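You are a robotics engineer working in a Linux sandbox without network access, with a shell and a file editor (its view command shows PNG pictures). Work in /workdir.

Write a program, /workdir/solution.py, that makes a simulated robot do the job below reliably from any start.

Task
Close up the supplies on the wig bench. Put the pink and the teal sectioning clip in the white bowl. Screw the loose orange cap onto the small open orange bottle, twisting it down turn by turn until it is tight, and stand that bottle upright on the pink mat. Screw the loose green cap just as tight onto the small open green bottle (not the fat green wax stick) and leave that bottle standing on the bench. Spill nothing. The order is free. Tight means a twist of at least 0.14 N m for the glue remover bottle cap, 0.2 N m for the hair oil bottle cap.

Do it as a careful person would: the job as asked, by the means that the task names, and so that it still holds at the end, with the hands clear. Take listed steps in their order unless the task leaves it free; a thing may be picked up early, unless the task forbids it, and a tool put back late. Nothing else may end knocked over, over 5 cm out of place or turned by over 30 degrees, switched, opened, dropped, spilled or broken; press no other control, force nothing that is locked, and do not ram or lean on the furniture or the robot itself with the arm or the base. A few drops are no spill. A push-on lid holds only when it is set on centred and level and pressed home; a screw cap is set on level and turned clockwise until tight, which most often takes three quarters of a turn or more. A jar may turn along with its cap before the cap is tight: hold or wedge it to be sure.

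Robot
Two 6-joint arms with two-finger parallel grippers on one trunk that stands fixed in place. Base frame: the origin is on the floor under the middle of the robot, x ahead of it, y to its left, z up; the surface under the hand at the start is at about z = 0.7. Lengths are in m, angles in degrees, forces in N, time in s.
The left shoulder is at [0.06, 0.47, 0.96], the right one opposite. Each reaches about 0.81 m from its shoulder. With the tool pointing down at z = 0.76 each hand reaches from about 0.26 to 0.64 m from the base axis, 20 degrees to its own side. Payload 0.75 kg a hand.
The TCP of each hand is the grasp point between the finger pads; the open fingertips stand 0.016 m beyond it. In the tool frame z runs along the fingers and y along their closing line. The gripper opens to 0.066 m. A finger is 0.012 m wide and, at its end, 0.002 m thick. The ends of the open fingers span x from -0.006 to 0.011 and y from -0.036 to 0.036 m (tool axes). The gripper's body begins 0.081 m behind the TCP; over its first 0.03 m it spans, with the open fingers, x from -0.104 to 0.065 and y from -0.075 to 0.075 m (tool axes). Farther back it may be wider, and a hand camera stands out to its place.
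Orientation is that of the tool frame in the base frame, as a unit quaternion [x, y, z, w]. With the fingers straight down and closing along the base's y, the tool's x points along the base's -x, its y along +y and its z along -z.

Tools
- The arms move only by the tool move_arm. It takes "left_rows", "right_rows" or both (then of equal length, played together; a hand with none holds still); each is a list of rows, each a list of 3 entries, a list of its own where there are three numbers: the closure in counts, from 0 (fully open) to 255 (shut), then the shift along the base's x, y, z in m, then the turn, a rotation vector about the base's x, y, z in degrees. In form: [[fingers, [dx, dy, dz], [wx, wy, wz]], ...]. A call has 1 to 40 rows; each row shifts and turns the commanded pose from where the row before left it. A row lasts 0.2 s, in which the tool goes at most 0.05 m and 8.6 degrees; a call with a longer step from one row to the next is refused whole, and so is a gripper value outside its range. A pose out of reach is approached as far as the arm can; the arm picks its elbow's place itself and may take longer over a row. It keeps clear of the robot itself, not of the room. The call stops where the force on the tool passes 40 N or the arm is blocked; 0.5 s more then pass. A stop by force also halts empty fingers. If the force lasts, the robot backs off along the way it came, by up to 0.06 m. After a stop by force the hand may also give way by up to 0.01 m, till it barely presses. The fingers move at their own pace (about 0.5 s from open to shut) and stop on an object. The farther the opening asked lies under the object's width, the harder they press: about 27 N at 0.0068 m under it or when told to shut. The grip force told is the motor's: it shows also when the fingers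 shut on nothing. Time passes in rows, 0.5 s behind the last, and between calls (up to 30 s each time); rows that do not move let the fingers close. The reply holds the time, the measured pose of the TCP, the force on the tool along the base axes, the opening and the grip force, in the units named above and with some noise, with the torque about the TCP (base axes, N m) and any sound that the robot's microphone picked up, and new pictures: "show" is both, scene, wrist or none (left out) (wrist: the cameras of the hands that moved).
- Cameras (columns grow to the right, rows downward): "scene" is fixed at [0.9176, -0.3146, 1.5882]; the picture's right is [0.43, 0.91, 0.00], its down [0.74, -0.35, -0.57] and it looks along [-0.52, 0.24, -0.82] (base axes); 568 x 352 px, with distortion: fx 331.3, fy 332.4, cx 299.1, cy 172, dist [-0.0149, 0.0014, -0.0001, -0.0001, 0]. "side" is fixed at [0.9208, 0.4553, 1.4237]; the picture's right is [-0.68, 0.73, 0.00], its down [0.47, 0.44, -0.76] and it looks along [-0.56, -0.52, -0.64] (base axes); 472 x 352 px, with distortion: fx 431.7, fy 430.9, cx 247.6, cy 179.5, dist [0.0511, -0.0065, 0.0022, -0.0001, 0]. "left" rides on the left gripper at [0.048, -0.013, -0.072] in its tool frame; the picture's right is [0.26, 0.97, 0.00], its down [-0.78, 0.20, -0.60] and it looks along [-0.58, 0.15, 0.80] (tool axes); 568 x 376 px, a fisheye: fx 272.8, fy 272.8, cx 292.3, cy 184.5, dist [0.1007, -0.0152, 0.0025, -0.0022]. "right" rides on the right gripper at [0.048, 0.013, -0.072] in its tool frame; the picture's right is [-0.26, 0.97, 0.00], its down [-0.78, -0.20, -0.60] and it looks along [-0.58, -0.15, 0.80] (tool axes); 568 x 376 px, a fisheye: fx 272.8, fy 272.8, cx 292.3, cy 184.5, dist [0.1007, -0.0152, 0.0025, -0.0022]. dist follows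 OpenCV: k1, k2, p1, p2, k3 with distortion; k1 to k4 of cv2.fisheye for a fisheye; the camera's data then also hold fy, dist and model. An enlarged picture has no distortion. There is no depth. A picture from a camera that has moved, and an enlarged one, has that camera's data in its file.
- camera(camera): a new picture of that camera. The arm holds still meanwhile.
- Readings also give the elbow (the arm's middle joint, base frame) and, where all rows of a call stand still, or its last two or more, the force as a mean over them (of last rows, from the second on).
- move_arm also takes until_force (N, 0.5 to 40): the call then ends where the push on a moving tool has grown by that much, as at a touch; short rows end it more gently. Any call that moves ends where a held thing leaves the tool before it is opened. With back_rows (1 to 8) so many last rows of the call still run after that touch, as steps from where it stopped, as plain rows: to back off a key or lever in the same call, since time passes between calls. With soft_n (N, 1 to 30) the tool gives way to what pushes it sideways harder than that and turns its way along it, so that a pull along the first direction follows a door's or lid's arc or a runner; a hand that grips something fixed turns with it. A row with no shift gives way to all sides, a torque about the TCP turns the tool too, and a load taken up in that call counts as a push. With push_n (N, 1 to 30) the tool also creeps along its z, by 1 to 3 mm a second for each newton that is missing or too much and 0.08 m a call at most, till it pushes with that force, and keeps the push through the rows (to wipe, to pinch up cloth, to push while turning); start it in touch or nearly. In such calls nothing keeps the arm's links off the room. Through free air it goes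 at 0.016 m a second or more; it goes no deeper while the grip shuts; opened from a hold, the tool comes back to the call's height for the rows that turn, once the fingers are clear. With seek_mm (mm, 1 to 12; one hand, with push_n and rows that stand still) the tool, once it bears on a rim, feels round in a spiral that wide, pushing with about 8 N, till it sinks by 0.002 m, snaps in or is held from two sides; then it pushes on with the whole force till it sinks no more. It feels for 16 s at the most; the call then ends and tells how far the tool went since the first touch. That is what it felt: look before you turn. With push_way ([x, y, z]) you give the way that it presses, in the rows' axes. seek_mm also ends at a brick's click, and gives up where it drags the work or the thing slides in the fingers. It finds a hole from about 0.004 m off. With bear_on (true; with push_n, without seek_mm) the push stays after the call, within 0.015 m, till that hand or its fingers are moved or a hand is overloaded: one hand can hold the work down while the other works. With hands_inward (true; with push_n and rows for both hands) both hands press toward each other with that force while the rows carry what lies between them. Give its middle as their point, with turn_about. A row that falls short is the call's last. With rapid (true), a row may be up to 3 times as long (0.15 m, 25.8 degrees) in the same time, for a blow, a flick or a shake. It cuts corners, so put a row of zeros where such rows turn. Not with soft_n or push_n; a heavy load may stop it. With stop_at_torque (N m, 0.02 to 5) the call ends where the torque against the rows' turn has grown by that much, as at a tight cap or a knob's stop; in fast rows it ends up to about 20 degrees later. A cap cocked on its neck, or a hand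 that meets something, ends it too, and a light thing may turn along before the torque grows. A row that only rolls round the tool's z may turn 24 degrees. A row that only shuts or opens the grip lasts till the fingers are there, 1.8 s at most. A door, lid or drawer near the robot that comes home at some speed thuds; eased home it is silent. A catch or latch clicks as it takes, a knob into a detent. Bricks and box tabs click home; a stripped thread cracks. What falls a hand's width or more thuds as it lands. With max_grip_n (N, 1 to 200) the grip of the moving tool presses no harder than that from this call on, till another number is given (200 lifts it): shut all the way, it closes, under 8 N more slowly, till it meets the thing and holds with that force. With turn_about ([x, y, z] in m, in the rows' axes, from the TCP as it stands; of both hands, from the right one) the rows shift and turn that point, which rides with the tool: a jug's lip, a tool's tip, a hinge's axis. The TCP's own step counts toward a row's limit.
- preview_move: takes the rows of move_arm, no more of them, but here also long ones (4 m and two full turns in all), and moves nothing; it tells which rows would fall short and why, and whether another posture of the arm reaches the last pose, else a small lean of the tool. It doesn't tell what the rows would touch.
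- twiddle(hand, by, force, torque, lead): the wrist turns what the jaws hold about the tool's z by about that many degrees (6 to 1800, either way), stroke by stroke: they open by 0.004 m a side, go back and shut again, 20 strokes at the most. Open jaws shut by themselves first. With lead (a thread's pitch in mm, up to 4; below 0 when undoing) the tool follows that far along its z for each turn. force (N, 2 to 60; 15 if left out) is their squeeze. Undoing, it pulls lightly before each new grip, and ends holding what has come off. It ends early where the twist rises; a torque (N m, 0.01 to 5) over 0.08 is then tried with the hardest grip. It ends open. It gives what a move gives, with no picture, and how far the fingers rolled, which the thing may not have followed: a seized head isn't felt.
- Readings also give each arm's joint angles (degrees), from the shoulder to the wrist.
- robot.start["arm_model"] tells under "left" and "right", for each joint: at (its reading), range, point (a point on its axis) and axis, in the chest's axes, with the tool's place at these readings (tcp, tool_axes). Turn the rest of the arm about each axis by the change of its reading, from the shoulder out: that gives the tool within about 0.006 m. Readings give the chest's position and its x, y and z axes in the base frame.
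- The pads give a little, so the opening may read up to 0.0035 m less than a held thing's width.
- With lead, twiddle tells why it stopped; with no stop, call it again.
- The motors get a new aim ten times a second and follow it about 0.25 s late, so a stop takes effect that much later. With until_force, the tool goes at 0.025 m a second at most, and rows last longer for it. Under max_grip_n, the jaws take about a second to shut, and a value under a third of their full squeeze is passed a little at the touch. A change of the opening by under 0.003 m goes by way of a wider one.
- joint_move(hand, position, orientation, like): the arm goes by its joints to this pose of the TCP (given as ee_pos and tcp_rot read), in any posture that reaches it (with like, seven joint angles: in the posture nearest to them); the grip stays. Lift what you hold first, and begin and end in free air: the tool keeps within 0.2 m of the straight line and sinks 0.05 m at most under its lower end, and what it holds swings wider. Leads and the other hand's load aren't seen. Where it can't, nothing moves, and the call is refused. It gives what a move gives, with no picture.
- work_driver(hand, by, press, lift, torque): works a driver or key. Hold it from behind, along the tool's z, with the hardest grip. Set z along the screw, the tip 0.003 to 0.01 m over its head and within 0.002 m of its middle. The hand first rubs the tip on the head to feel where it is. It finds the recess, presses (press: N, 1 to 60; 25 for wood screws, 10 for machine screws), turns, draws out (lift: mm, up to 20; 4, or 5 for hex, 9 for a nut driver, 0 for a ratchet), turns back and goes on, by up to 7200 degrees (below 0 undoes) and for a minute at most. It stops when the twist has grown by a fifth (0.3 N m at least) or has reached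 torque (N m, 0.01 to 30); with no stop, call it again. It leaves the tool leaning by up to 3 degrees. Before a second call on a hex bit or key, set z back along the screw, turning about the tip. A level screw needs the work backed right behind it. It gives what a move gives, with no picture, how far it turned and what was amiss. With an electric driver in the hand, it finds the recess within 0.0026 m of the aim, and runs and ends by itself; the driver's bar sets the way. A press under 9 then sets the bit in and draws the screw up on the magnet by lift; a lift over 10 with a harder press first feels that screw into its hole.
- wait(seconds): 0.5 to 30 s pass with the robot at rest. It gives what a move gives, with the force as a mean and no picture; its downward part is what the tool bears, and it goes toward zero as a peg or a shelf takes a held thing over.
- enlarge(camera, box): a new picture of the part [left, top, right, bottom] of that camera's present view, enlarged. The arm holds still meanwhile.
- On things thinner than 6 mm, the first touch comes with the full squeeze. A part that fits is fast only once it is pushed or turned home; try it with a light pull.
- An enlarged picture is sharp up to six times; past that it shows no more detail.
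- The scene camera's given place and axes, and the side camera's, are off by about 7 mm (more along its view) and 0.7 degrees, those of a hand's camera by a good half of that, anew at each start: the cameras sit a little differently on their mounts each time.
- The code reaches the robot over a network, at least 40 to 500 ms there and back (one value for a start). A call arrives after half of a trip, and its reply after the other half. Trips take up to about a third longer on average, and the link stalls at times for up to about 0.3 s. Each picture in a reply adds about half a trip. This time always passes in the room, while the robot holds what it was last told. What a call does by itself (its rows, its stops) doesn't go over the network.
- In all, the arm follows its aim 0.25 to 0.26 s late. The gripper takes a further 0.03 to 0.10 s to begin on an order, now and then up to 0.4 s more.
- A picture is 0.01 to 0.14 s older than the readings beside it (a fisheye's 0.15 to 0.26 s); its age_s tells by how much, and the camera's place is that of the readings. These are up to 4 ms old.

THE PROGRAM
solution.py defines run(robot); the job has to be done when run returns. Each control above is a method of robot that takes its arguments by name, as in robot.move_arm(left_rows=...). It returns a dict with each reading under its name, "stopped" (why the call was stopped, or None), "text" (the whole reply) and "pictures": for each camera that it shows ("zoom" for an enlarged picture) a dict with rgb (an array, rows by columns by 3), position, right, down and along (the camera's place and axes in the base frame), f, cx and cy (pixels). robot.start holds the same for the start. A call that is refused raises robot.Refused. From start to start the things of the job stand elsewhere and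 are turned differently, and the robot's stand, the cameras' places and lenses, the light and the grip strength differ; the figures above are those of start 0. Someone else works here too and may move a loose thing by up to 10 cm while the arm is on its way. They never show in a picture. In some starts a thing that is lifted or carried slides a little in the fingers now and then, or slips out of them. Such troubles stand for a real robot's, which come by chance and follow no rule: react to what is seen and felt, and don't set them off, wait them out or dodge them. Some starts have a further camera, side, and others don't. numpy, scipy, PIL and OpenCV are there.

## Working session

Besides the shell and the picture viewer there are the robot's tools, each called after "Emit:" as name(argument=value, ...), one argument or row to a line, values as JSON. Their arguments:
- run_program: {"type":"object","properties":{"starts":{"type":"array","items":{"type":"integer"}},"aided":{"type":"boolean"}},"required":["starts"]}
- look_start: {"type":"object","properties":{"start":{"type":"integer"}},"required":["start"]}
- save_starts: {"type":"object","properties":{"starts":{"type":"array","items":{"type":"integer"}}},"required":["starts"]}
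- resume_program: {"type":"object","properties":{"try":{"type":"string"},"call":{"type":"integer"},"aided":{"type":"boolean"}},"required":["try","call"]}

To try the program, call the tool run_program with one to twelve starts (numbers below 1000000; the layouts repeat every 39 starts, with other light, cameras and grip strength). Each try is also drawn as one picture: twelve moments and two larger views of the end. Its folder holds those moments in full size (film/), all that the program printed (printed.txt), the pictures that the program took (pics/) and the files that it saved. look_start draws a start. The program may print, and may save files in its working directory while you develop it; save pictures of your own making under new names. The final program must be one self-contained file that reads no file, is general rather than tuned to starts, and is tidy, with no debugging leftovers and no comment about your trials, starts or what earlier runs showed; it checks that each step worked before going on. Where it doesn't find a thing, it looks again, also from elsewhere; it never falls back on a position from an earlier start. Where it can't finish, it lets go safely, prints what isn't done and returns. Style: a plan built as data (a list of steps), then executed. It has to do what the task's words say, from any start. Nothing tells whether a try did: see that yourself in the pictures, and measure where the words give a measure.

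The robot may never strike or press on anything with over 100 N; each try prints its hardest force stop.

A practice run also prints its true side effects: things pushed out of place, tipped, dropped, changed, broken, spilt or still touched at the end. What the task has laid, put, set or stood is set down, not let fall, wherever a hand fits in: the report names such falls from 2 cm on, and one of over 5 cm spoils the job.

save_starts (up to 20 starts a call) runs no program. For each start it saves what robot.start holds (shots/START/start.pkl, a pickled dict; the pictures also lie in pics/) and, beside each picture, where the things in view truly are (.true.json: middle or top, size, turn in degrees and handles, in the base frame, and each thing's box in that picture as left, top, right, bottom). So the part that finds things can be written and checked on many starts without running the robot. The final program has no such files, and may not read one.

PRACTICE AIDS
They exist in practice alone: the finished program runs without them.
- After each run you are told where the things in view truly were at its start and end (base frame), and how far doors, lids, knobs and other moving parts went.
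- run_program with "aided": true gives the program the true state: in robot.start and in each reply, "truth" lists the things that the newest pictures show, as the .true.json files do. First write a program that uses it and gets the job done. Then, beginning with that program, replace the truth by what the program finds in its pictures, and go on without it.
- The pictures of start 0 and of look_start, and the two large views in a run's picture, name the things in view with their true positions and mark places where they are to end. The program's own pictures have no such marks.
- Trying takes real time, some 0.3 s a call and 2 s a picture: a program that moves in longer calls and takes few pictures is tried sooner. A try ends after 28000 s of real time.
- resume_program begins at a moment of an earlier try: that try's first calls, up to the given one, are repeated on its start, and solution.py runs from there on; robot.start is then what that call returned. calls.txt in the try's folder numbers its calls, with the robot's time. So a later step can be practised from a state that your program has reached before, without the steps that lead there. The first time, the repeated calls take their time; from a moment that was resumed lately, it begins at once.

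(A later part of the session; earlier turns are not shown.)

```bash
cd /workdir && cat src/10_base.py src/20_view.py
```

```text
"""Close up the supplies on the wig bench.

The job is built as a list of steps (make_plan) and then executed (run). The scene camera gives a
map of the bench top. Every picture of a hand camera is matched against that map, which tells where
the hand truly is; things are found by colour and measured by their outlines.
"""
import copy
import itertools
from dataclasses import dataclass, replace
from typing import Callable

import cv2
import numpy as np
from scipy.optimize import least_squares
from scipy.spatial import cKDTree
from scipy.spatial.transform import Rotation

BENCH = 0.70
UP = np.array([0.0, 0.0, 1.0])

CAP_RADIUS, CAP_BORE, CAP_HEIGHT = 0.012, 0.0102, 0.016
BOTTLE_RADIUS, BOTTLE_HEIGHT = 0.0172, 0.093
LABEL_BOTTOM, LABEL_TOP = 0.009, 0.0562
COLLAR_RADIUS, COLLAR_HEIGHT = 0.0117, 0.0767
NECK_RADIUS, NECK_FOOT, MOUTH_RADIUS = 0.0096, 0.0782, 0.0079
BOWL_RADIUS, BOWL_FOOT_RADIUS, BOWL_HEIGHT = 0.0655, 0.047, 0.057
CLIP_BACK_WIDTH = 0.013
# From a clip's handle to its tip: the place along it, the height of its back and the width of its underside.
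CLIP_SECTIONS = [(-0.055, 0.0216, 0.014), (-0.026, 0.013, 0.0146), (-0.008, 0.013, 0.015), (0.0246, 0.0092, 0.011),
                 (0.0553, 0.0034, 0.0082)]
MAT_HEIGHT = 0.003
SEATED, SCREWED = 0.0835, 0.081  # height of the cap's rim on the bottle

FULL_OPENING = 0.066
FINGERTIP = 0.016


class Trouble(Exception):
    """A step did not work out; it may be tried again."""


# ---------------------------------------------------------------- geometry

def turn(vector):
    """Rotation matrix of a rotation vector in degrees."""
    return Rotation.from_rotvec(vector, degrees=True).as_matrix()


def turn_of(matrix):
    return Rotation.from_matrix(matrix).as_rotvec(degrees=True)


def about_y(angle):
    c, s = np.cos(np.radians(angle)), np.sin(np.radians(angle))
    return np.array([[c, 0, s], [0, 1, 0], [-s, 0, c]])


def about_z(angle):
    c, s = np.cos(np.radians(angle)), np.sin(np.radians(angle))
    return np.array([[c, -s, 0], [s, c, 0], [0, 0, 1]])


def heading(angle):
    """Level unit vector(s) at an angle in degrees."""
    a = np.radians(angle)
    return np.stack([np.cos(a), np.sin(a), np.zeros_like(a)], -1)


def bearing(vector):
    return np.degrees(np.arctan2(vector[..., 1], vector[..., 0]))


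def wrap(angle, period=360.0):
    return (angle + period / 2) % period - period / 2


def norm(vector):
    return np.linalg.norm(vector, axis=-1)


def unit(vector):
    return vector / (norm(vector)[..., None] + 1e-12)


def apart(a, b):
    """Distance seen from above."""
    return norm((a - b)[..., :2])


def over(point, height):
    """The point at that height over the bench."""
    return np.array([point[0], point[1], BENCH + height])


def tilt_of(axis):
    return np.degrees(np.arccos(np.clip(axis[2], -1, 1)))


def first(entry):
    return entry[0]


def lattice(*axes):
    return np.array(list(itertools.product(*axes)), float)


def span(half, step):
    return np.arange(-half, half + step / 2, step)


def ring(radius, heights, angles=range(0, 360, 30)):
    return np.array([radius * heading(float(angle)) + height * UP for angle in angles for height in heights])


def filled(corners):
    """Points all through the convex body with these corners."""
    starts, ends = np.triu_indices(len(corners), 1)
    return np.linspace(corners[starts], corners[ends], 7).reshape(-1, 3)


@dataclass(eq=False)
class Pose:
    p: np.ndarray
    R: np.ndarray

    def __matmul__(self, other):
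        return Pose(self.p + self.R @ other.p, self.R @ other.R)

    def __call__(self, points):
        return self.p + np.asarray(points) @ self.R.T

    def inverse(self):
        return Pose(-self.R.T @ self.p, self.R.T)

    def shifted(self, shift):
        return Pose(self.p + shift, self.R)

    def nudged(self, change):
        """Shifted by change[:3] (mm) and turned by change[3:] (degrees)."""
        return Pose(self.p + change[:3] / 1000, turn(change[3:]) @ self.R)

    def change_to(self, other):
        return np.r_[1000 * (other.p - self.p), turn_of(other.R @ self.R.T)]

    def along(self, distance):
        """Shifted along its own z."""
        return self.shifted(distance * self.R[:, 2])

    def rolled(self, angle):
        """Turned about its own z."""
        return Pose(self.p, self.R @ about_z(angle))


def upright(point, yaw=0.0):
    return Pose(np.array(point, float), about_z(yaw))


# ---------------------------------------------------------------- pictures

WOOD_CHROMA = np.array([0.13, -0.11], np.float32)
# Hue angle, its tolerance and the least saturation, in the plane of log(R/G) and log(B/G).
HUES = {"orange": (298, 18, 0.38), "green": (214, 18, 0.19), "teal": (178, 17, 0.16), "pink": (27, 22, 0.22)}


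def blur(image, sigma):
    return cv2.GaussianBlur(image, (0, 0), sigma)


def shrink(image, factor):
    return image if factor == 1 else cv2.resize(image, None, fx=1 / factor, fy=1 / factor, interpolation=cv2.INTER_AREA)


def erode(mask, size):
    return cv2.erode(mask.astype(np.uint8), np.ones((size, size), np.uint8)) > 0


def opened(mask, size):
    return cv2.morphologyEx(mask.astype(np.uint8), cv2.MORPH_OPEN, np.ones((size, size), np.uint8))


def pick(image, pixels):
    """The image's values at fractional pixels; zero outside it."""
    flat = pixels.reshape(-1, 2).astype(np.float32)
    padded = np.resize(flat, (len(flat) // 512 + 1, 512, 2))
    values = cv2.remap(image, padded, None, cv2.INTER_LINEAR)
    return values.reshape((-1,) + image.shape[2:])[:len(flat)].reshape(pixels.shape[:-1] + image.shape[2:])


class View:
    """A picture with its camera. `free` is 1 where the robot does not hide the scene."""

    def __init__(self, picture, camera=None):
        self.camera = camera
        axes = np.array([picture["right"], picture["down"], picture["along"]], float).T
        self.pose = Pose(np.array(picture["position"], float), Rotation.from_matrix(axes).as_matrix())
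        self.focal = np.array([picture["f"], picture.get("fy", picture["f"])])
        self.centre = np.array([picture["cx"], picture["cy"]])
        self.model, self.dist = picture.get("model"), picture.get("dist")
        self.rgb = np.asarray(picture["rgb"])
        red, green, blue = cv2.split(np.log(blur(self.rgb.astype(np.float32), 0.6) + 20))
        self.tones = cv2.merge([(red + green + blue) / 3, red - green, blue - green])
        self.wood = np.array([5.0, *WOOD_CHROMA], np.float32)
        self.free = np.zeros(self.rgb.shape[:2], np.float32)
        self.free[2:-2, 2:-2] = 1
        if self.model == "fisheye":
            rows, columns = np.indices(self.free.shape)
            self.free[np.hypot(columns - self.centre[0], rows - self.centre[1]) > 1.15 * self.focal[0]] = 0

    def project(self, points):
        local = (points - self.pose.p) @ self.pose.R
        k = self.dist
        if self.model == "fisheye":
            radius = np.hypot(local[..., 0], local[..., 1]) + 1e-12
            angle = np.minimum(np.arctan2(radius, local[..., 2]), 1.5)
            flat = local[..., :2] * (angle * np.polyval([*k[::-1], 1], angle ** 2) / radius)[..., None]
        else:
            flat = np.clip(local[..., :2] / np.maximum(local[..., 2:], 1e-3), -20, 20)
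            if k is not None:
                x, y = flat[..., 0], flat[..., 1]
                square = np.minimum(x * x + y * y, 2)
                gain = np.polyval([k[4], k[1], k[0], 1], square)
                flat = np.stack([x * gain + 2 * k[2] * x * y + k[3] * (square + 2 * x * x),
                                 y * gain + 2 * k[3] * x * y + k[2] * (square + 2 * y * y)], -1)
        return flat * self.focal + self.centre

    def scale(self, point):
        """Pixels per metre at that point."""
        return self.focal[0] / norm(point - self.pose.p)

    def sees(self, points):
        return pick(self.free, self.project(points)) > 0.99

    def hide(self, points, margin=0.0):
        """Marks the convex body round these points as hiding the scene."""
        points = points[(points - self.pose.p) @ self.pose.R[:, 2] > 0.005]
        if len(points) > 2:
            hull = cv2.convexHull(np.round(self.project(points)).astype(np.int32))
            cv2.fillConvexPoly(self.free, hull, 0)
            cv2.polylines(self.free, [hull], True, 0, 1 + int(2 * margin * self.scale(points.mean(0))))

    def without(self, things, margin=0.003):
        view = copy.copy(self)
        view.free = self.free.copy()
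        for thing in things:
            view.hide(thing.points(), margin)
        return view

    def strength(self, colour):
        """How much of that colour each pixel has."""
        light = self.tones[..., 0] - self.wood[0]
        if colour in ("light", "dark"):
            return light if colour == "light" else -light
        chroma = self.tones[..., 1:] - self.wood[1:] + WOOD_CHROMA
        along, across = (chroma @ heading(HUES[colour][0] + a)[:2].astype(np.float32) for a in (0, 90))
        return np.maximum(along - 0.5 * np.abs(across), 0)

    def mask(self, colour):
        """1 where a pixel has that colour, else 0."""
        light = self.tones[..., 0] - self.wood[0]
        chroma = self.tones[..., 1:] - self.wood[1:] + WOOD_CHROMA
        if colour == "white":
            found = (norm(chroma) < 0.1) & (light > -0.15)
        elif colour == "wood":
            found = (norm(chroma - WOOD_CHROMA) < 0.085) & (light > -0.5)
        elif colour == "plain":
            found = self.mask("white") + self.mask("wood") > 0
        else:
            hue, tolerance, saturation = HUES[colour]
            found = (np.abs(wrap(bearing(chroma) - hue)) < tolerance) & (norm(chroma) > saturation)
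        return found.astype(np.float32)


# ---------------------------------------------------------------- outlines
# An outline is a list of (points, tangents, outward directions, colour inside), in the thing's frame.

def arc(radius, height, angles, colour, outward=None):
    radial = heading(angles)
    out = radial if outward is None else np.broadcast_to(outward, radial.shape)
    return radius * radial + height * UP, heading(angles + 90), out, colour


def segment(start, end, outward, colour, count=10):
    points = np.linspace(start, end, count)
    return points, np.broadcast_to(unit(points[-1] - points[0]), points.shape), \
        np.broadcast_to(outward, points.shape), colour


def flanks(radius, bottom, top, eye, colour):
    """The two sides of an upright cylinder as the eye sees them."""
    half = np.degrees(np.arccos(min(radius / norm(eye[:2]), 1)))
    sides = heading(bearing(eye) + np.array([-half, half]))
    return [segment(radius * side + bottom * UP, radius * side + top * UP, side, colour) for side in sides]


def cap_outline(colour, eye):
    near, around = bearing(eye) + np.linspace(-75, 75, 21), np.arange(0.0, 360, 12)
    return [arc(CAP_RADIUS - 0.0003, CAP_HEIGHT - 0.0002, near + (180 if eye[2] > CAP_HEIGHT else 0), colour, UP),
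            *flanks(CAP_RADIUS, 0.001, CAP_HEIGHT - 0.001, eye, colour),
            arc(CAP_RADIUS, 0, near + (0 if eye[2] > 0 else 180), colour, -UP),
            *([arc(CAP_BORE, 0, around, "light", -heading(around))] if eye[2] < 0 else [])]


def body_outline(colour, eye):
    near = bearing(eye) + np.linspace(-60, 60, 17)
    return [arc(BOTTLE_RADIUS, LABEL_BOTTOM, near, colour, -UP), arc(BOTTLE_RADIUS, LABEL_TOP, near, colour, UP),
            *flanks(BOTTLE_RADIUS, LABEL_BOTTOM + 0.003, LABEL_TOP - 0.008, eye, colour)]


def bottle_outline(colour, eye):
    near, around = bearing(eye) + np.linspace(-75, 75, 17), np.arange(0.0, 360, 12)
    if eye[2] < COLLAR_HEIGHT:
        top = [arc(COLLAR_RADIUS, NECK_FOOT, near, colour, UP), arc(NECK_RADIUS, BOTTLE_HEIGHT, near, "light", UP)]
    else:
        top = [arc(COLLAR_RADIUS, COLLAR_HEIGHT, near, colour, -UP), arc(NECK_RADIUS, NECK_FOOT, near, colour, UP),
               arc(MOUTH_RADIUS, BOTTLE_HEIGHT, around, "light", -heading(around))]
    return body_outline(colour, eye) + top


def closed_outline(colour, eye):
    cap = cap_outline(colour, eye - SCREWED * UP)
    return body_outline(colour, eye) + [(points + SCREWED * UP, *rest) for points, *rest in cap[:3]]


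def bowl_outline(colour, eye):
    return [arc(BOWL_RADIUS, BOWL_HEIGHT - 0.0005, np.arange(0.0, 360, 5), "light")]


def clip_corners(side):
    """The upper and the lower edge of one side of a clip."""
    x, height, width = np.transpose(CLIP_SECTIONS)
    return np.c_[x, np.full_like(x, side * CLIP_BACK_WIDTH / 2), height], np.c_[x, side * width / 2, np.zeros_like(x)]


def clip_outline(colour, eye):
    parts = []
    for side in (-1, 1):
        upper, lower = clip_corners(side)
        spread = [side * (edge - eye)[:, 1:2] / (eye - edge)[:, 2:] for edge in (upper, lower)]
        rim = np.where(spread[0] > spread[1], upper, lower)
        parts += [segment(start, end, [0, side, 0], colour, 5) for start, end in zip(rim, rim[1:])]
    for index, end in ((0, -1), (-1, 1)):
        x, _, z = (upper if end * (upper[index, 0] - eye[0]) > 0 else lower)[index]
        parts.append(segment([x, -0.004, z], [x, 0.004, z], [end, 0, 0], colour, 6))
    return parts


FINGER_EDGES = [((0.0094, 0.0031, 0.0135), (0.0131, 0.0099, -0.0040), (1, 0, 0)),
                ((0.0070, -0.0005, 0.0158), (0.0, -0.0005, 0.0158), (0, -1, 0)),
                ((-0.0014, -0.0002, 0.0135), (-0.0098, 0.0021, -0.0100), (0, -1, 0))]


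def finger_outline(colour, eye):
    """The ends of the fully open fingers."""
    inner = np.array([0, FULL_OPENING / 2, 0])
    return [segment((start + inner) * side, (end + inner) * side, outward * side, colour)
            for start, end, outward in np.array(FINGER_EDGES) for side in ([1, 1, 1], [1, -1, 1])]


def find_edges(view, outline, pose, reach, channels):
    """For each visible outline point: the point, the edge's pixel near it, its normal and its contrast."""
    found = []
    for points, tangents, outward, colour in outline:
        if colour not in channels:
            channels[colour] = blur(view.strength(colour), 0.8)
        pixels = view.project(pose(points))
        normals = unit(view.project(pose(points + 1e-4 * tangents)) - pixels)[:, ::-1] * [1, -1]
        normals *= np.sign(((view.project(pose(points + 1e-4 * outward)) - pixels) * normals).sum(1))[:, None]
        half = max(reach * view.scale(pose.p), 2.5)
        steps = span(half, 0.25)
        line = pixels[:, None] + steps[:, None] * normals[:, None]
        inside, outside = (pick(channels[colour], line + side * normals[:, None]) for side in (-1.5, 1.5))
        fall = inside - outside
        best = (fall * (1 - 0.4 * (steps / half) ** 2)).argmax(1)
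        index = np.arange(len(points))
        seen = pick(view.free, pixels) > 0.99
        found.append([part[seen] for part in (points, line[index, best], normals, fall[index, best])])
    return [np.concatenate(part) for part in zip(*found)]


def search_outline(view, outline, pose, leeway):
    """The shift (mm), within twice the leeway, that gives the outline the most contrast."""
    shares = lattice(*[np.linspace(-1, 1, 2 * int(way) + 1) * (way >= 1) for way in leeway])
    shifts, contrast = 2 * shares * leeway, np.zeros(len(shares))
    for points, _, outward, colour in outline:
        channel = blur(view.strength(colour), max(0.0005 * view.scale(pose.p), 0.8))
        inner, outer = (view.project(pose(points + side * outward) + shifts[:, None] / 1000) for side in (-0.0012, 0.0012))
        fall = np.clip(pick(channel, inner) - pick(channel, outer), -0.3, 0.3)
        contrast += (fall * pick(view.free, outer) * view.sees(pose(points))).sum(1)
    return shifts[np.argmax(contrast * (1 - 0.1 * norm(shares) ** 2))]


def fit_outline(view, outline, colour, pose, leeway, tolerance=0.0006):
    """Moves the pose, within its leeway (mm and degrees), till the outline lies on the picture's edges.

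    The edges may all lie a little outside or inside. Returns the pose and the share of the outline found.
    """
    leeway, channels, support = np.maximum(leeway, 1e-3), {}, 0.0
    shift = search_outline(view, outline(colour, pose.inverse()(view.pose.p)), pose, leeway[:3])
    slack = max(tolerance / 2 * view.scale(pose.p), 0.6)
    x = np.r_[shift / leeway[:3], np.zeros(4)]
    for share in (1, 0.6, 0.35, 0.2, 0.2):
        now = pose.nudged(x[:6] * leeway)
        points, edges, normals, contrast = find_edges(
            view, outline(colour, now.inverse()(view.pose.p)), now, 0.004 * share, channels)
        weight = np.clip((contrast - 0.02) / 0.05, 0, 1)
        if weight.sum() < 8:
            return pose, 0.0

        def misses(y):
            return ((view.project(pose.nudged(y[:6] * leeway)(points)) - edges) * normals).sum(1) / slack + 0.3 * y[6]

        for softness in (6, 3, 1.5) if share > 0.5 else (2, 1):
            trust = 0.5 * np.sqrt(weight / (1 + (misses(x) / softness / max(1, 4 * share)) ** 2))
            x = least_squares(lambda y: np.r_[trust * misses(y), y], x, method="lm", max_nfev=30).x
        support = np.mean(weight * (np.abs(misses(x)) < 2))
    return pose.nudged(x[:6] * leeway), support
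```

```bash
cd /workdir && cat src/30_bench.py src/35_things.py src/40_arm.py
```

```text
# ---------------------------------------------------------------- the bench map

CELL = 0.0015
LEVELS = (8, 4, 2, 1)
TALLEST = 0.13
TRUNK_FRONT = 0.175


def texture(tones, valid):
    """Band-passed tones of even contrast."""
    weight = valid.astype(np.float32)[..., None]
    fine, coarse = (blur(tones * weight, s) / (blur(weight, s)[..., None] + 1e-4) for s in (1.2, 3.6))
    band = (fine - coarse) * weight
    power = blur((band * band).sum(2), 3.6) / (blur(weight, 3.6) + 1e-4)
    return band / np.sqrt(power + 1.5e-5)[..., None]


class Bench:
    """The bench top as seen from above: its texture, its extent, and what lies and stands on it."""

    def __init__(self):
        x, y = np.meshgrid(0.11 + CELL * np.arange(544), -0.84 + CELL * np.arange(1120), indexing="ij")
        points = np.dstack([x, y, np.full_like(x, BENCH)]).astype(np.float32)
        self.points = {level: shrink(points, level) for level in LEVELS}
        self.total = {level: np.zeros_like(self.points[level]) for level in LEVELS}
        self.weight = {level: np.zeros_like(self.points[level][..., :1]) for level in LEVELS}
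        self.ground = self.points[4]
        self.heights = np.full(self.ground.shape[:2], TALLEST, np.float32)
        self.top = np.zeros(self.heights.shape, np.uint8)
        self.votes = {name: np.zeros_like(self.heights) for name in ("all", "plain", "pink", "cord")}

    def flatten(self, view, level, window):
        """The view's tones on a window of the map, and where they are valid."""
        finer = max(level // 2, 1)
        points = self.points[finer][tuple(slice(a // finer, b // finer) for a, b in window)]
        pixels = view.project(points).astype(np.float32)
        steep = apart(points, view.pose.p) < 3 * (view.pose.p[2] - BENCH)
        tones, free = (cv2.remap(image, pixels, None, cv2.INTER_LINEAR) for image in (view.tones, view.free))
        return shrink(tones, level // finer), shrink(free * steep, level // finer) > 0.99

    def window(self, view):
        """The rows and columns of the map that the view shows, or None."""
        whole = [(0, size) for size in self.points[1].shape[:2]]
        cells = np.argwhere(self.flatten(view, 8, whole)[1]) * 8
        if len(cells) < 30:
            return None
        return [(max(low - 16, 0), min(high + 24, size)) for low, high, (_, size) in zip(cells.min(0), cells.max(0), whole)]

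    def wood_tone(self, view, middle):
        points = self.ground[(apart(self.ground, middle) < 0.3) & view.sees(self.ground)]
        tones = pick(view.tones, view.project(points))
        tones = tones[tones[:, 0] > 4.4]
        return np.median(tones, 0) if len(tones) > 100 else view.wood

    def add(self, view):
        """Takes the view's texture into the map; bare wood counts most."""
        window = self.window(view)
        for level in LEVELS if window else ():
            tones, valid = self.flatten(view, level, window)
            wooden = (norm(tones[..., 1:] - view.wood[1:]) < 0.06) & (np.abs(tones[..., 0] - view.wood[0]) < 0.3)
            weight = (valid * (0.2 + blur(wooden.astype(np.float32), 3) ** 2))[..., None]
            part = tuple(slice(a // level, b // level) for a, b in window)
            self.total[level][part] += weight * texture(tones, valid)
            self.weight[level][part] += weight

    def register(self, view):
        """Corrects the view's pose by matching it to the map. Returns the share and the points that match."""
        window, start, share, matched = self.window(view), view.pose, 0.0, None
        prior = np.diag(1 / np.square([20, 20, 20, 4, 4, 4]))
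        for level, rounds in zip(LEVELS, (7, 4, 4, 3) if window else ()):
            part = tuple(slice(a // level, b // level) for a, b in window)
            known = self.weight[level][part][..., 0] > 0
            mapped = self.total[level][part] / (self.weight[level][part] + 1e-6)
            mapped /= np.sqrt(blur((mapped ** 2).sum(2), 4) + 0.05)[..., None]
            for _ in range(rounds):
                tones, valid = self.flatten(view, level, window)
                valid &= known
                shown = texture(tones, valid)
                both, old, new = (blur(a.sum(2) * valid, 4) for a in (mapped * shown, mapped ** 2, shown ** 2))
                alike = np.clip(both / np.sqrt(old * new + 1e-4) + (0.5 if level == 8 else 0), 0, 1)
                weight = (alike if level == 8 else alike ** 2 / (1.1 - alike)) * erode(valid, 5) / 60
                used = weight > 3e-4
                rays = (self.points[level][part][used] - view.pose.p)[:, None]
                dx, dy = (slope[used] for slope in np.gradient((mapped + shown) / 2, CELL * level, axis=(0, 1)))
                shift = np.stack([dx, dy, -(dx * rays[..., 0] + dy * rays[..., 1]) / rays[..., 2]], -1)
                jacobian = np.concatenate([shift / 1000, np.radians(np.cross(rays, shift))], -1).reshape(-1, 6)
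                weighted = jacobian.T * np.repeat(weight[used], 3)
                so_far = start.change_to(view.pose)
                view.pose = view.pose.nudged(np.linalg.solve(
                    weighted @ jacobian + prior, weighted @ (shown - mapped)[used].ravel() - prior @ so_far))
            share = np.sum(valid & (alike > 0.6)) / max(valid.sum(), 3000)
            matched = self.points[level][part][erode(valid & (alike > 0.5), 21)]
        return share, matched

    def extend(self, points):
        """Notes that these points lie on the bench top, which is convex."""
        cells = np.r_[np.argwhere(self.top)[:, ::-1], self.cells(points)].astype(np.int32)
        if len(cells):
            cv2.fillConvexPoly(self.top, cv2.convexHull(cells), 1)

    def learn(self, view, things):
        """Notes what else than these things the view shows. What it looks through, to wood or mat, is free."""
        view = view.without(things)
        clear = erode((view.mask("wood") + opened(view.mask("pink"), 15)) * view.free, 3).astype(np.float32)
        for height in np.arange(0, TALLEST, 0.01):
            unsure = self.heights > height
            through = pick(clear, view.project(self.ground[unsure] + (height + 0.003) * UP)) > 0.99
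            self.heights[unsure] = np.where(through, height, self.heights[unsure])
        for thing in things:
            self.heights[apart(self.ground, thing.pose.p) < thing.shape.radius + 0.025] = 0
        pixels = view.project(self.points[2] + 0.003 * UP)
        seen = shrink(pick(view.free, pixels), 2) > 0.99
        seen &= apart(self.ground, view.pose.p) < 1.7 * (view.pose.p[2] - BENCH)
        weight = seen / np.maximum(norm(self.ground - view.pose.p), 0.2) ** 2
        lines = cv2.morphologyEx(pick(view.strength("dark"), pixels), cv2.MORPH_TOPHAT, np.ones((5, 5), np.uint8))
        lines = (lines > 0.3) & erode(pick(view.free, pixels) > 0.99, 3)
        shares = {"all": np.ones_like(lines), "cord": ~erode(~lines, 3),
                  **{colour: pick(view.mask(colour), pixels) for colour in ("plain", "pink")}}
        for name, votes in self.votes.items():
            votes += weight * shrink(shares[name].astype(np.float32), 2) - 0.2 * seen * votes

    def cells(self, points):
        """Where points lie on `ground`, as pixels."""
        return (points - self.ground[0, 0])[..., 1::-1] / (4 * CELL)

    def covered(self):
        return (self.votes["plain"] < 0.6 * self.votes["all"]) | (self.votes["cord"] > 0.35 * self.votes["all"])

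    def tall_points(self):
        tall = np.where(self.ground[..., 0] < TRUNK_FRONT, TALLEST, self.heights * opened(self.heights > 0.025, 2))
        return np.concatenate([self.ground[tall > height] + height * UP for height in np.arange(0.005, TALLEST, 0.02)])

    def low_points(self):
        return self.ground[self.covered()] + 0.003 * UP

    def depth(self, region):
        """How far each cell lies inside the region."""
        return 4 * CELL * cv2.distanceTransform(np.pad(region, 1).astype(np.uint8), cv2.DIST_L2, 5)[1:-1, 1:-1]

    def bare(self):
        """For each cell, the radius of the bare bench round it."""
        return np.minimum(self.depth(~self.covered()), self.depth(self.top) - 0.01)

    def mat(self):
        """For each cell, how far it lies inside the mat, the largest pink patch."""
        depth = self.depth(self.votes["pink"] > 0.5 * self.votes["all"])
        count, labels = cv2.connectedComponents((depth > 0.026).astype(np.uint8))
        return depth * (labels == max(range(1, count), key=lambda label: np.sum(labels == label), default=-1))


# ---------------------------------------------------------------- the things

@dataclass(eq=False)
class Shape:
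    """A kind of thing. Its frame has the origin in the middle of the underside; a clip's x runs to its tip.

    probes are groups of (points, colour or None for its own, wanted) that tell it in a picture; for
    round things their x points to the camera. balls (x, y, z, radius) stand for it when it is carried.
    """
    name: str
    outline: Callable
    points: np.ndarray
    probes: list
    balls: np.ndarray = None
    width: float = 0.0
    opening: float = FULL_OPENING
    tolerance: float = 0.0007

    def __post_init__(self):
        self.radius, self.height = norm(self.points[:, :2]).max(), self.points[:, 2].max()


CAP = Shape(
    "cap", cap_outline, ring(CAP_RADIUS, (0, CAP_HEIGHT / 2, CAP_HEIGHT)),
    [(np.r_[ring(0.007, [CAP_HEIGHT], range(0, 360, 60)), ring(0.009, [0.007], (-40, 0, 40))], None, True),
     (ring(0.019, [0], (-40, 0, 40)), None, False),
     (ring(0.019, [CAP_HEIGHT + 0.003], (140, 180, 220)), None, False),
     *[(ring(0.019, [0.008], (side * 65, side * 90, side * 115)), None, False) for side in (-1, 1)],
     (np.r_[ring(0.026, [0], range(-90, 91, 30)), ring(0.026, [CAP_HEIGHT], range(90, 271, 30))], "plain", True)],
    balls=np.array([[0, 0, 0.008, 0.014]]), width=2 * CAP_RADIUS, opening=0.044)
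BOTTLE = Shape(
    "bottle", bottle_outline, np.r_[ring(BOTTLE_RADIUS, np.linspace(0, 0.068, 6)), CAP.points + SCREWED * UP],
    [(ring(BOTTLE_RADIUS - 0.002, (0.018, 0.028, 0.038, 0.047), (-40, 0, 40)), None, True),
     (ring(BOTTLE_RADIUS - 0.002, [0.066], (-50, -17, 17, 50)), "white", True),
     (np.r_[ring(0.025, (0.015, 0.04), (-90, 90)), ring(0.023, [0], (-45, 0, 45))], None, False),
     (ring(0.012, (0.106, 0.116), (120, 180, 240)), None, False)],
    balls=lattice([0], [0], (0.014, 0.036, 0.058, 0.08), [0.019]), width=2 * BOTTLE_RADIUS, opening=0.06)
CLOSED_BOTTLE = replace(BOTTLE, outline=closed_outline)
BOWL = Shape(
    "bowl", bowl_outline,
    np.concatenate([ring(radius, [height], range(0, 360, 10))
                    for radius, height in np.linspace((BOWL_FOOT_RADIUS, 0), (BOWL_RADIUS, BOWL_HEIGHT), 5)]),
    [(np.r_[ring(0.056, [BOWL_HEIGHT], range(0, 360, 20)), ring(0.03, [0.04], range(0, 360, 60))], None, True),
     (ring(0.075, [BOWL_HEIGHT], range(80, 281, 20)), None, False),
     (ring(0.085, [0], range(-60, 61, 20)), "wood", True)],
    tolerance=0.0018)
CLIP = Shape(
    "clip", clip_outline, filled(np.concatenate([*clip_corners(-1), *clip_corners(1)])),
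    [*[(lattice(np.linspace(0, end * 0.048, 7), [0], [0.009]), None, True) for end in (-1, 1)],
     *[(lattice(span(0.048, 0.016), [side * 0.024], [0.008]), None, False) for side in (-1, 1)],
     *[(lattice((end * 0.075, end * 0.087), [0], [0.008]), None, False) for end in (-1, 1)],
     (lattice(span(0.048, 0.024), (-0.028, 0.028), [0.008]), "plain", True)],
    balls=lattice(span(0.045, 0.015), [0], [0.009], [0.013]), width=0.015, opening=0.032, tolerance=0.0009)


@dataclass(eq=False)
class Thing:
    colour: str
    shape: Shape
    pose: Pose = None  # None till it is found
    base: "Thing" = None  # what it has been put in or on
    snags: tuple = ()  # the places along it where a cord crosses it

    def __str__(self):
        return f"the {self.colour} {self.shape.name}"

    def points(self):
        return self.pose(self.shape.points)

    def drop(self):
        """Notes that it is to be looked for on the bench under its last place."""
        self.pose, self.base = upright(over(self.pose.p, 0), bearing(self.pose.R[:, 0])), None

    def candidates(self, views, spots):
        """The likeliest places for it among the spots, as (score, pose), the best first."""
        colours = {colour or self.colour for _, colour, _ in self.shape.probes}
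        masks = [{colour: view.mask(colour) for colour in colours} for view in views]
        middle = spots + self.shape.probes[0][0][0, 2] * UP
        hints = sum(pick(mask[self.colour] * view.free, view.project(middle)) for view, mask in zip(views, masks))
        spots = spots[hints > 0.3 * np.maximum(sum(view.sees(middle) for view in views), 1)]
        yaws = np.arange(0.0, 180, 5) if self.shape is CLIP else np.zeros(1)
        spots, yaws = np.repeat(spots, len(yaws), 0), np.tile(yaws, len(spots))
        scores = np.ones(len(spots))
        for local, colour, wanted in self.shape.probes:
            hits, seen = 0.0, 0.0
            for view, mask in zip(views, masks):
                angles = (yaws if self.shape is CLIP else bearing(view.pose.p - spots))[:, None]
                pixels = view.project(spots[:, None] + local[:, :1] * heading(angles)
                                      + local[:, 1:2] * heading(angles + 90) + local[:, 2:] * UP)
                free, coloured = pick(view.free, pixels), pick(mask[colour or self.colour], pixels)
                hits, seen = hits + free * (coloured if wanted else 1 - coloured), seen + free
            scores *= ((hits + (0.025 if wanted else 0.04)) / (seen + 0.05)).mean(1) ** (0.6 if colour else 1)
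            spots, yaws, scores = (part[scores > 0.15] for part in (spots, yaws, scores))
        found = []
        while len(scores) and len(found) < 3:
            best = scores.argmax()
            found.append((scores[best], upright(spots[best], yaws[best])))
            others = (apart(spots, spots[best]) > 0.06) & (scores > 0.5 * found[0][0])
            spots, yaws, scores = (part[others] for part in (spots, yaws, scores))
        return found

    def fit(self, view, pose, radius=0.016):
        """Its pose in the view, near the given one, and the share of its outline found."""
        shifts = lattice(span(radius, 0.002), span(radius, 0.002), [0])
        leeway = np.array([5, 5, 0.5, 0, 0, 6] if self.shape is CLIP else [5, 5, 1, 0.3, 0.3, 0])
        fits = []
        for yaw in (0, 180) if self.shape is CLIP else (0,):
            start = search_outline(view, self.shape.outline, self.colour, pose.rolled(yaw), shifts)
            fits.append(self.refine(view, start, leeway))
        return max(fits, key=lambda fit: fit[1])

    def snags_in(self, view, pose):
        beside = lattice(span(0.054, 0.002), (-0.017, 0.017), [0.008])
        pixels = view.project(pose(beside))
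        dark = pick(view.strength("dark"), pixels)
        return beside[(dark > np.median(dark) + 0.5) & (pick(view.free, pixels) > 0.99), 0]

    def refine(self, view, pose, leeway):
        return fit_outline(view, self.shape.outline, self.colour, pose, leeway, tolerance=self.shape.tolerance)


# ---------------------------------------------------------------- the arms

UPPER_ARM, FOREARM, HAND, CRANK = 0.30585, 0.3, 0.19974, 11.227
JOINT_LOW = np.array([-170, -100, 20, -170, -100, -172])
JOINT_HIGH = np.array([170, 68, 172, 170, 122, 172])
FINGER_CORNERS = np.array([[-0.004, 0, 0.017], [0.011, 0, 0.017], [-0.004, 0.004, 0.017], [0.011, 0.004, 0.017],
                           [-0.03, 0, -0.06], [0.024, 0, -0.06], [-0.03, 0.04, -0.06], [0.024, 0.04, -0.06],
                           [0.02, 0.024, -0.03]])
FINGER_BALLS = np.array([[0.003, 0.001, 0.011, 0.006], [0.003, 0.004, 0, 0.008], [0.002, 0.008, -0.015, 0.013],
                         [0, 0.013, -0.032, 0.018], [-0.003, 0.02, -0.055, 0.026]])
HAND_BALLS = np.array([[0.048, 0.01, -0.08, 0.022], [0, 0.055, -0.1, 0.025], [0, 0.02, -0.1, 0.03]])
WRIST_BALLS = np.array([[-0.08, 0, -0.11, 0.03], [0, 0, -0.14, 0.04], [0, 0, -0.2, 0.04]])
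TRAVEL_HEIGHT = 0.16
# The likely size of an arm's flaws: six joint offsets, three sags, and the shift (mm) and turn of the map.
FLAW_SIZES = np.array([1.5, 1.5, 1.5, 3, 3, 3, 0.7, 0.7, 0.5, 10, 10, 3, 0.2, 0.2, 0.7])
SIGHTING_ERROR = np.array([1.5, 1.5, 1.2, 0.3, 0.3, 0.3])


def tool_axes(yaw, lean=0.0, roll=0.0):
    """Fingers down, then swung by `lean` toward the heading `yaw`, then rolled about themselves."""
    return about_z(yaw) @ about_y(180 - lean) @ about_z(roll)


def between(start, end, count):
    """Poses on the straight way from start to end, without the start."""
    change = start.change_to(end)
    return [start.nudged(change * share) for share in np.arange(1, count + 1) / count]


def traced(poses):
    """The way through these poses in short steps."""
    steps = poses[:1]
    for start, end in zip(poses, poses[1:]):
        steps += between(start, end, int(max(norm(end.p - start.p) / 0.015, norm(turn_of(end.R @ start.R.T)) / 8)) + 1)
    return steps


def sideways(tool):
    return tool.R[2, 2] > -0.3


def way_out(tool):
    """Where the fingers are just clear of what they were round, and where the hand is clear of everything."""
    near = tool.along(-0.035)
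    rise = max(BENCH + TRAVEL_HEIGHT - near.p[2], 0)
    return near, near.shifted(rise * UP) if sideways(tool) else near.along(rise / tool.R[2, 2])


def hand_balls(opening):
    """Balls (x, y, z, radius) in the tool frame that make up a hand."""
    half = np.r_[FINGER_BALLS + [0, opening / 2, 0, 0], HAND_BALLS]
    return np.r_[half, half * [1, -1, 1, 1], WRIST_BALLS]


def placed(balls, pose):
    return np.c_[pose(balls[:, :3]), balls[:, 3]]


def surfaces(balls):
    """Points on each of the balls."""
    return balls[:, None, :3] + balls[:, None, 3:] * unit(lattice(*[(-1, 0, 1)] * 3))


def levers(joints):
    """How far the upper arm, the forearm and the hand each stand out."""
    return np.sin(np.radians(np.cumsum(joints[[1, 2, 4]]) + [CRANK, 0, 0])) * [UPPER_ARM, FOREARM, HAND]


def joint_errors(joints, flaws):
    """How far each joint truly lies from its reading."""
    elbow, wrist, tip = levers(joints)
    return flaws[:6] + [0, flaws[6] * (3 * elbow + 2 * wrist + tip), flaws[7] * (3 * wrist + 1.5 * tip), 0, flaws[8] * 5 * tip, 0]


def joint_lags(joints):
    """How far each joint trails its command when it goes down and when it goes up."""
    elbow, wrist, tip = levers(joints)
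    return np.array([[-0.15, -1.55 - 5 * elbow, -0.8 + 2 * tip, -0.2, -0.25 - 2 * tip, -0.2],
                     [0.15, 0.6 - 1.9 * (elbow + wrist + tip), 0.15 + tip, 0.2, 0.25 - tip, 0.2]])


class Arm:
    """One arm. Poses are those on the bench map unless they are called motor poses."""

    def __init__(self, link, side):
        self.link, self.side = link, side
        self.mirror = -1 if side == "left" else 1
        self.shoulder = np.array([0.06, -0.47 * self.mirror, 0.96])
        self.flaws, self.sightings, self.footing = np.zeros(len(FLAW_SIZES)), [], upright(np.zeros(3))
        self.aim = self.reading()
        self.trim = np.zeros((2, 6))
        self.opening = FULL_OPENING
        self.mount = None  # the camera in the tool frame
        self.held, self.load = None, None  # the carried thing, and its pose in the tool frame

    def read(self, name):
        return np.array(self.link.readings[f"{self.side}_{name}"])

    def reading(self):
        return Pose(self.read("ee_pos"), Rotation.from_quat(self.read("tcp_rot")).as_matrix())

    def azimuth(self, point):
        return bearing(point - self.shoulder)

    def pose(self):
        joints = self.inverse(self.reading())
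        return self.footing @ self.forward(joints + joint_errors(joints, self.flaws))

    def joints(self, pose):
        """The joint readings at which the tool truly has this pose."""
        joints = self.inverse(self.footing.inverse() @ pose)
        return joints - joint_errors(joints - self.flaws[:6], self.flaws)

    def found_at(self, pose):
        """Notes where the tool truly is now, and works out the arm's flaws from all such sightings."""
        self.sightings = [(joints, seen) for joints, seen in self.sightings if norm(seen.p - pose.p) > 0.04]
        self.sightings.append((self.inverse(self.reading()), pose))
        pivot = upright([0.45, 0, BENCH])

        def footing(flaws):
            return pivot.nudged(flaws[9:]) @ pivot.inverse()

        def misses(flaws):
            base = footing(flaws)
            return np.array([seen.change_to(base @ self.forward(joints + joint_errors(joints, flaws))) / SIGHTING_ERROR
                             for joints, seen in self.sightings])

        for softness in (8, 3, 2):
            trust = 1 / np.hypot(1, norm(misses(self.flaws)) / softness)[:, None]
            self.flaws = least_squares(lambda x: np.r_[(trust * misses(x)).ravel(), x / FLAW_SIZES], self.flaws, max_nfev=3).x
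        self.footing = footing(self.flaws)

    def forward(self, joints):
        base = about_z(self.mirror * joints[0])
        upper, fore = base @ about_y(joints[1] + CRANK), base @ about_y(joints[1] + joints[2])
        axes = fore @ about_z(self.mirror * joints[3]) @ about_y(joints[4]) @ about_z(self.mirror * joints[5])
        return Pose(self.shoulder + UPPER_ARM * upper[:, 2] + FOREARM * fore[:, 2] + HAND * axes[:, 2], axes)

    def inverse(self, motor):
        wrist = motor.p - HAND * motor.R[:, 2] - self.shoulder
        reach = norm(wrist)
        raised, dropped = (np.degrees(np.arccos(min((a * a + reach * reach - b * b) / (2 * a * reach), 1)))
                           for a, b in ((UPPER_ARM, FOREARM), (FOREARM, UPPER_ARM)))
        upper, fore = tilt_of(wrist / reach) - raised, tilt_of(wrist / reach) + dropped
        rest = (about_z(bearing(wrist)) @ about_y(fore)).T @ motor.R
        sign = 1 if rest[0, 2] >= 0 else -1
        roll, bend = bearing(sign * rest[:, 2]), sign * tilt_of(rest[:, 2])
        twist = bearing(((about_z(roll) @ about_y(bend)).T @ rest)[:, 0])
        return np.array([self.mirror * bearing(wrist), upper - CRANK, fore - upper + CRANK,
                         self.mirror * roll, bend, self.mirror * twist])

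    def reaches(self, pose, spare=0.0):
        joints = self.joints(pose.shifted(spare * heading(self.azimuth(pose.p))))
        bend = -joints[4] if sideways(pose) else joints[4]
        return bend > 12 and np.all((joints > JOINT_LOW) & (joints < JOINT_HIGH))

    def strain(self, pose):
        """A cost for a twisted wrist and a stretched arm."""
        joints = self.joints(pose)
        return (0.3 * (joints[5] / 90) ** 2 + 0.3 * (joints[3] / 45) ** 2
                + max(joints[1] - 62, 0) ** 2 / 30 + max(45 - joints[2], 0) ** 2 / 400)

    def lookout(self, inward, distance=0.33, lean=-10):
        """A pose high over the bench, turned by that angle toward the other arm."""
        yaw = self.mirror * inward
        return Pose(over(self.shoulder + distance * heading(yaw), 0.32), tool_axes(yaw, lean))

    def send(self, aims):
        """Commands these motor poses one after the other."""
        rows, closure = [], int(round(255 * (1 - self.opening / FULL_OPENING)))
        for aim in aims:
            shift, rotation = aim.p - self.aim.p, turn_of(aim.R @ self.aim.R.T)
            parts = int(max(norm(shift) / 0.048, norm(rotation) / 8.3)) + 1
            rows += [[closure, (shift / parts).tolist(), (rotation / parts).tolist()]] * parts
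            self.aim = aim
        for index in range(0, len(rows), 40):
            self.move("move_arm", **{f"{self.side}_rows": rows[index:index + 40]})

    def move(self, name, **arguments):
        reply = self.link.call(name, **arguments)
        if self.held:
            self.held.pose = self.pose() @ self.load
        if reply["stopped"] or "out of reach" in reply["text"]:
            self.aim = self.reading()
            raise Trouble(f"the {self.side} arm stopped: {(reply['stopped'] or 'out of reach').split(' (the')[0]}")

    def glide(self, goal, speed=0.06, free=True):
        """Goes straight to the goal, leading each joint by its lag. In free air it learns the lags."""
        start, end = self.reading(), self.forward(self.joints(goal))
        count = int(max(norm(end.p - start.p) / (0.2 * speed), norm(turn_of(end.R @ start.R.T)) / 6)) + 1
        before = self.inverse(start)
        lag, aims = self.inverse(self.aim) - before, []
        for pose in between(start, end, count):
            joints = self.inverse(pose)
            rising, moving = joints > before, np.abs(joints - before) * count > 0.04
            lag = np.where(moving, np.choose(rising, joint_lags(joints) + self.trim), lag)
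            aims.append(self.forward(joints + lag))
            before = joints
        self.send(aims + aims[-1:])
        if free and norm(self.reading().p - end.p) > 0.014:
            raise Trouble(f"the {self.side} hand met something")
        reached = self.inverse(self.reading())
        for j in np.flatnonzero(moving & free):
            self.trim[int(rising[j]), j] += np.clip(joints[j] - reached[j], -0.6, 0.6)
        self.trim = np.clip(self.trim, -0.9, 0.9)

    def rest(self):
        """Takes the lead off the joints, so that they do not creep on."""
        joints = self.inverse(self.reading())
        self.send([self.forward(joints + (joint_lags(joints) + self.trim).mean(0))])

    def is_at(self, goal, tolerance):
        pose = self.pose()
        return norm((pose.p - goal.p) * [1, 1, 0.7]) < tolerance and norm(turn_of(pose.R @ goal.R.T)) < 800 * tolerance

    def settle(self, goal, tolerance=0.0015, speed=0.06):
        for _ in range(6):
            self.glide(goal, speed)
            if self.is_at(goal, tolerance):
                break
        self.rest()

    def swing(self, goal):
        """Goes by the joints, through free air."""
        joints = self.joints(goal)
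        joints += np.choose(joints > self.inverse(self.reading()), joint_lags(joints))
        aim = self.forward(joints)
        self.move("joint_move", hand=self.side, position=aim.p.tolist(), like=np.insert(joints, 2, 0).tolist(),
                  orientation=Rotation.from_matrix(aim.R).as_quat().tolist())
        self.aim, self.trim = aim, np.zeros((2, 6))

    def twist(self, angle):
        """Rolls the hand clockwise and returns the torque that is read against it."""
        self.send([self.aim.rolled(angle)])
        return -self.read("moment") @ self.reading().R[:, 2]

    def grip(self, opening):
        if opening != self.opening:
            self.opening = opening
            self.send([self.aim])

    def grips(self, thing):
        return -0.005 < self.read("width") - thing.shape.width < 0.002

    def fingers(self):
        """Points all through each finger."""
        corners = FINGER_CORNERS + [0, self.read("width") / 2 - 0.0005, 0]
        return [self.pose()(filled(corners * [1, side, 1])) for side in (1, -1)]

    def body(self):
        """Points on each of the balls that make up the arm."""
        pose, elbow = self.pose(), self.read("elbow")
        links = np.r_[np.linspace(self.shoulder, elbow, 7), np.linspace(elbow, pose.along(-HAND).p, 7)]
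        return np.r_[surfaces(np.c_[links, np.full(len(links), 0.05)]), pose(surfaces(hand_balls(self.read("width"))))]


class Link:
    """The calls to the robot, and its latest readings."""

    def __init__(self, robot):
        self.robot, self.readings = robot, robot.start

    def call(self, name, **arguments):
        try:
            reply = getattr(self.robot, name)(**arguments)
        except self.robot.Refused as refusal:
            raise Trouble(f"{name} was refused: {refusal}") from refusal
        if "left_ee_pos" in reply:
            self.readings = reply
        return reply
```

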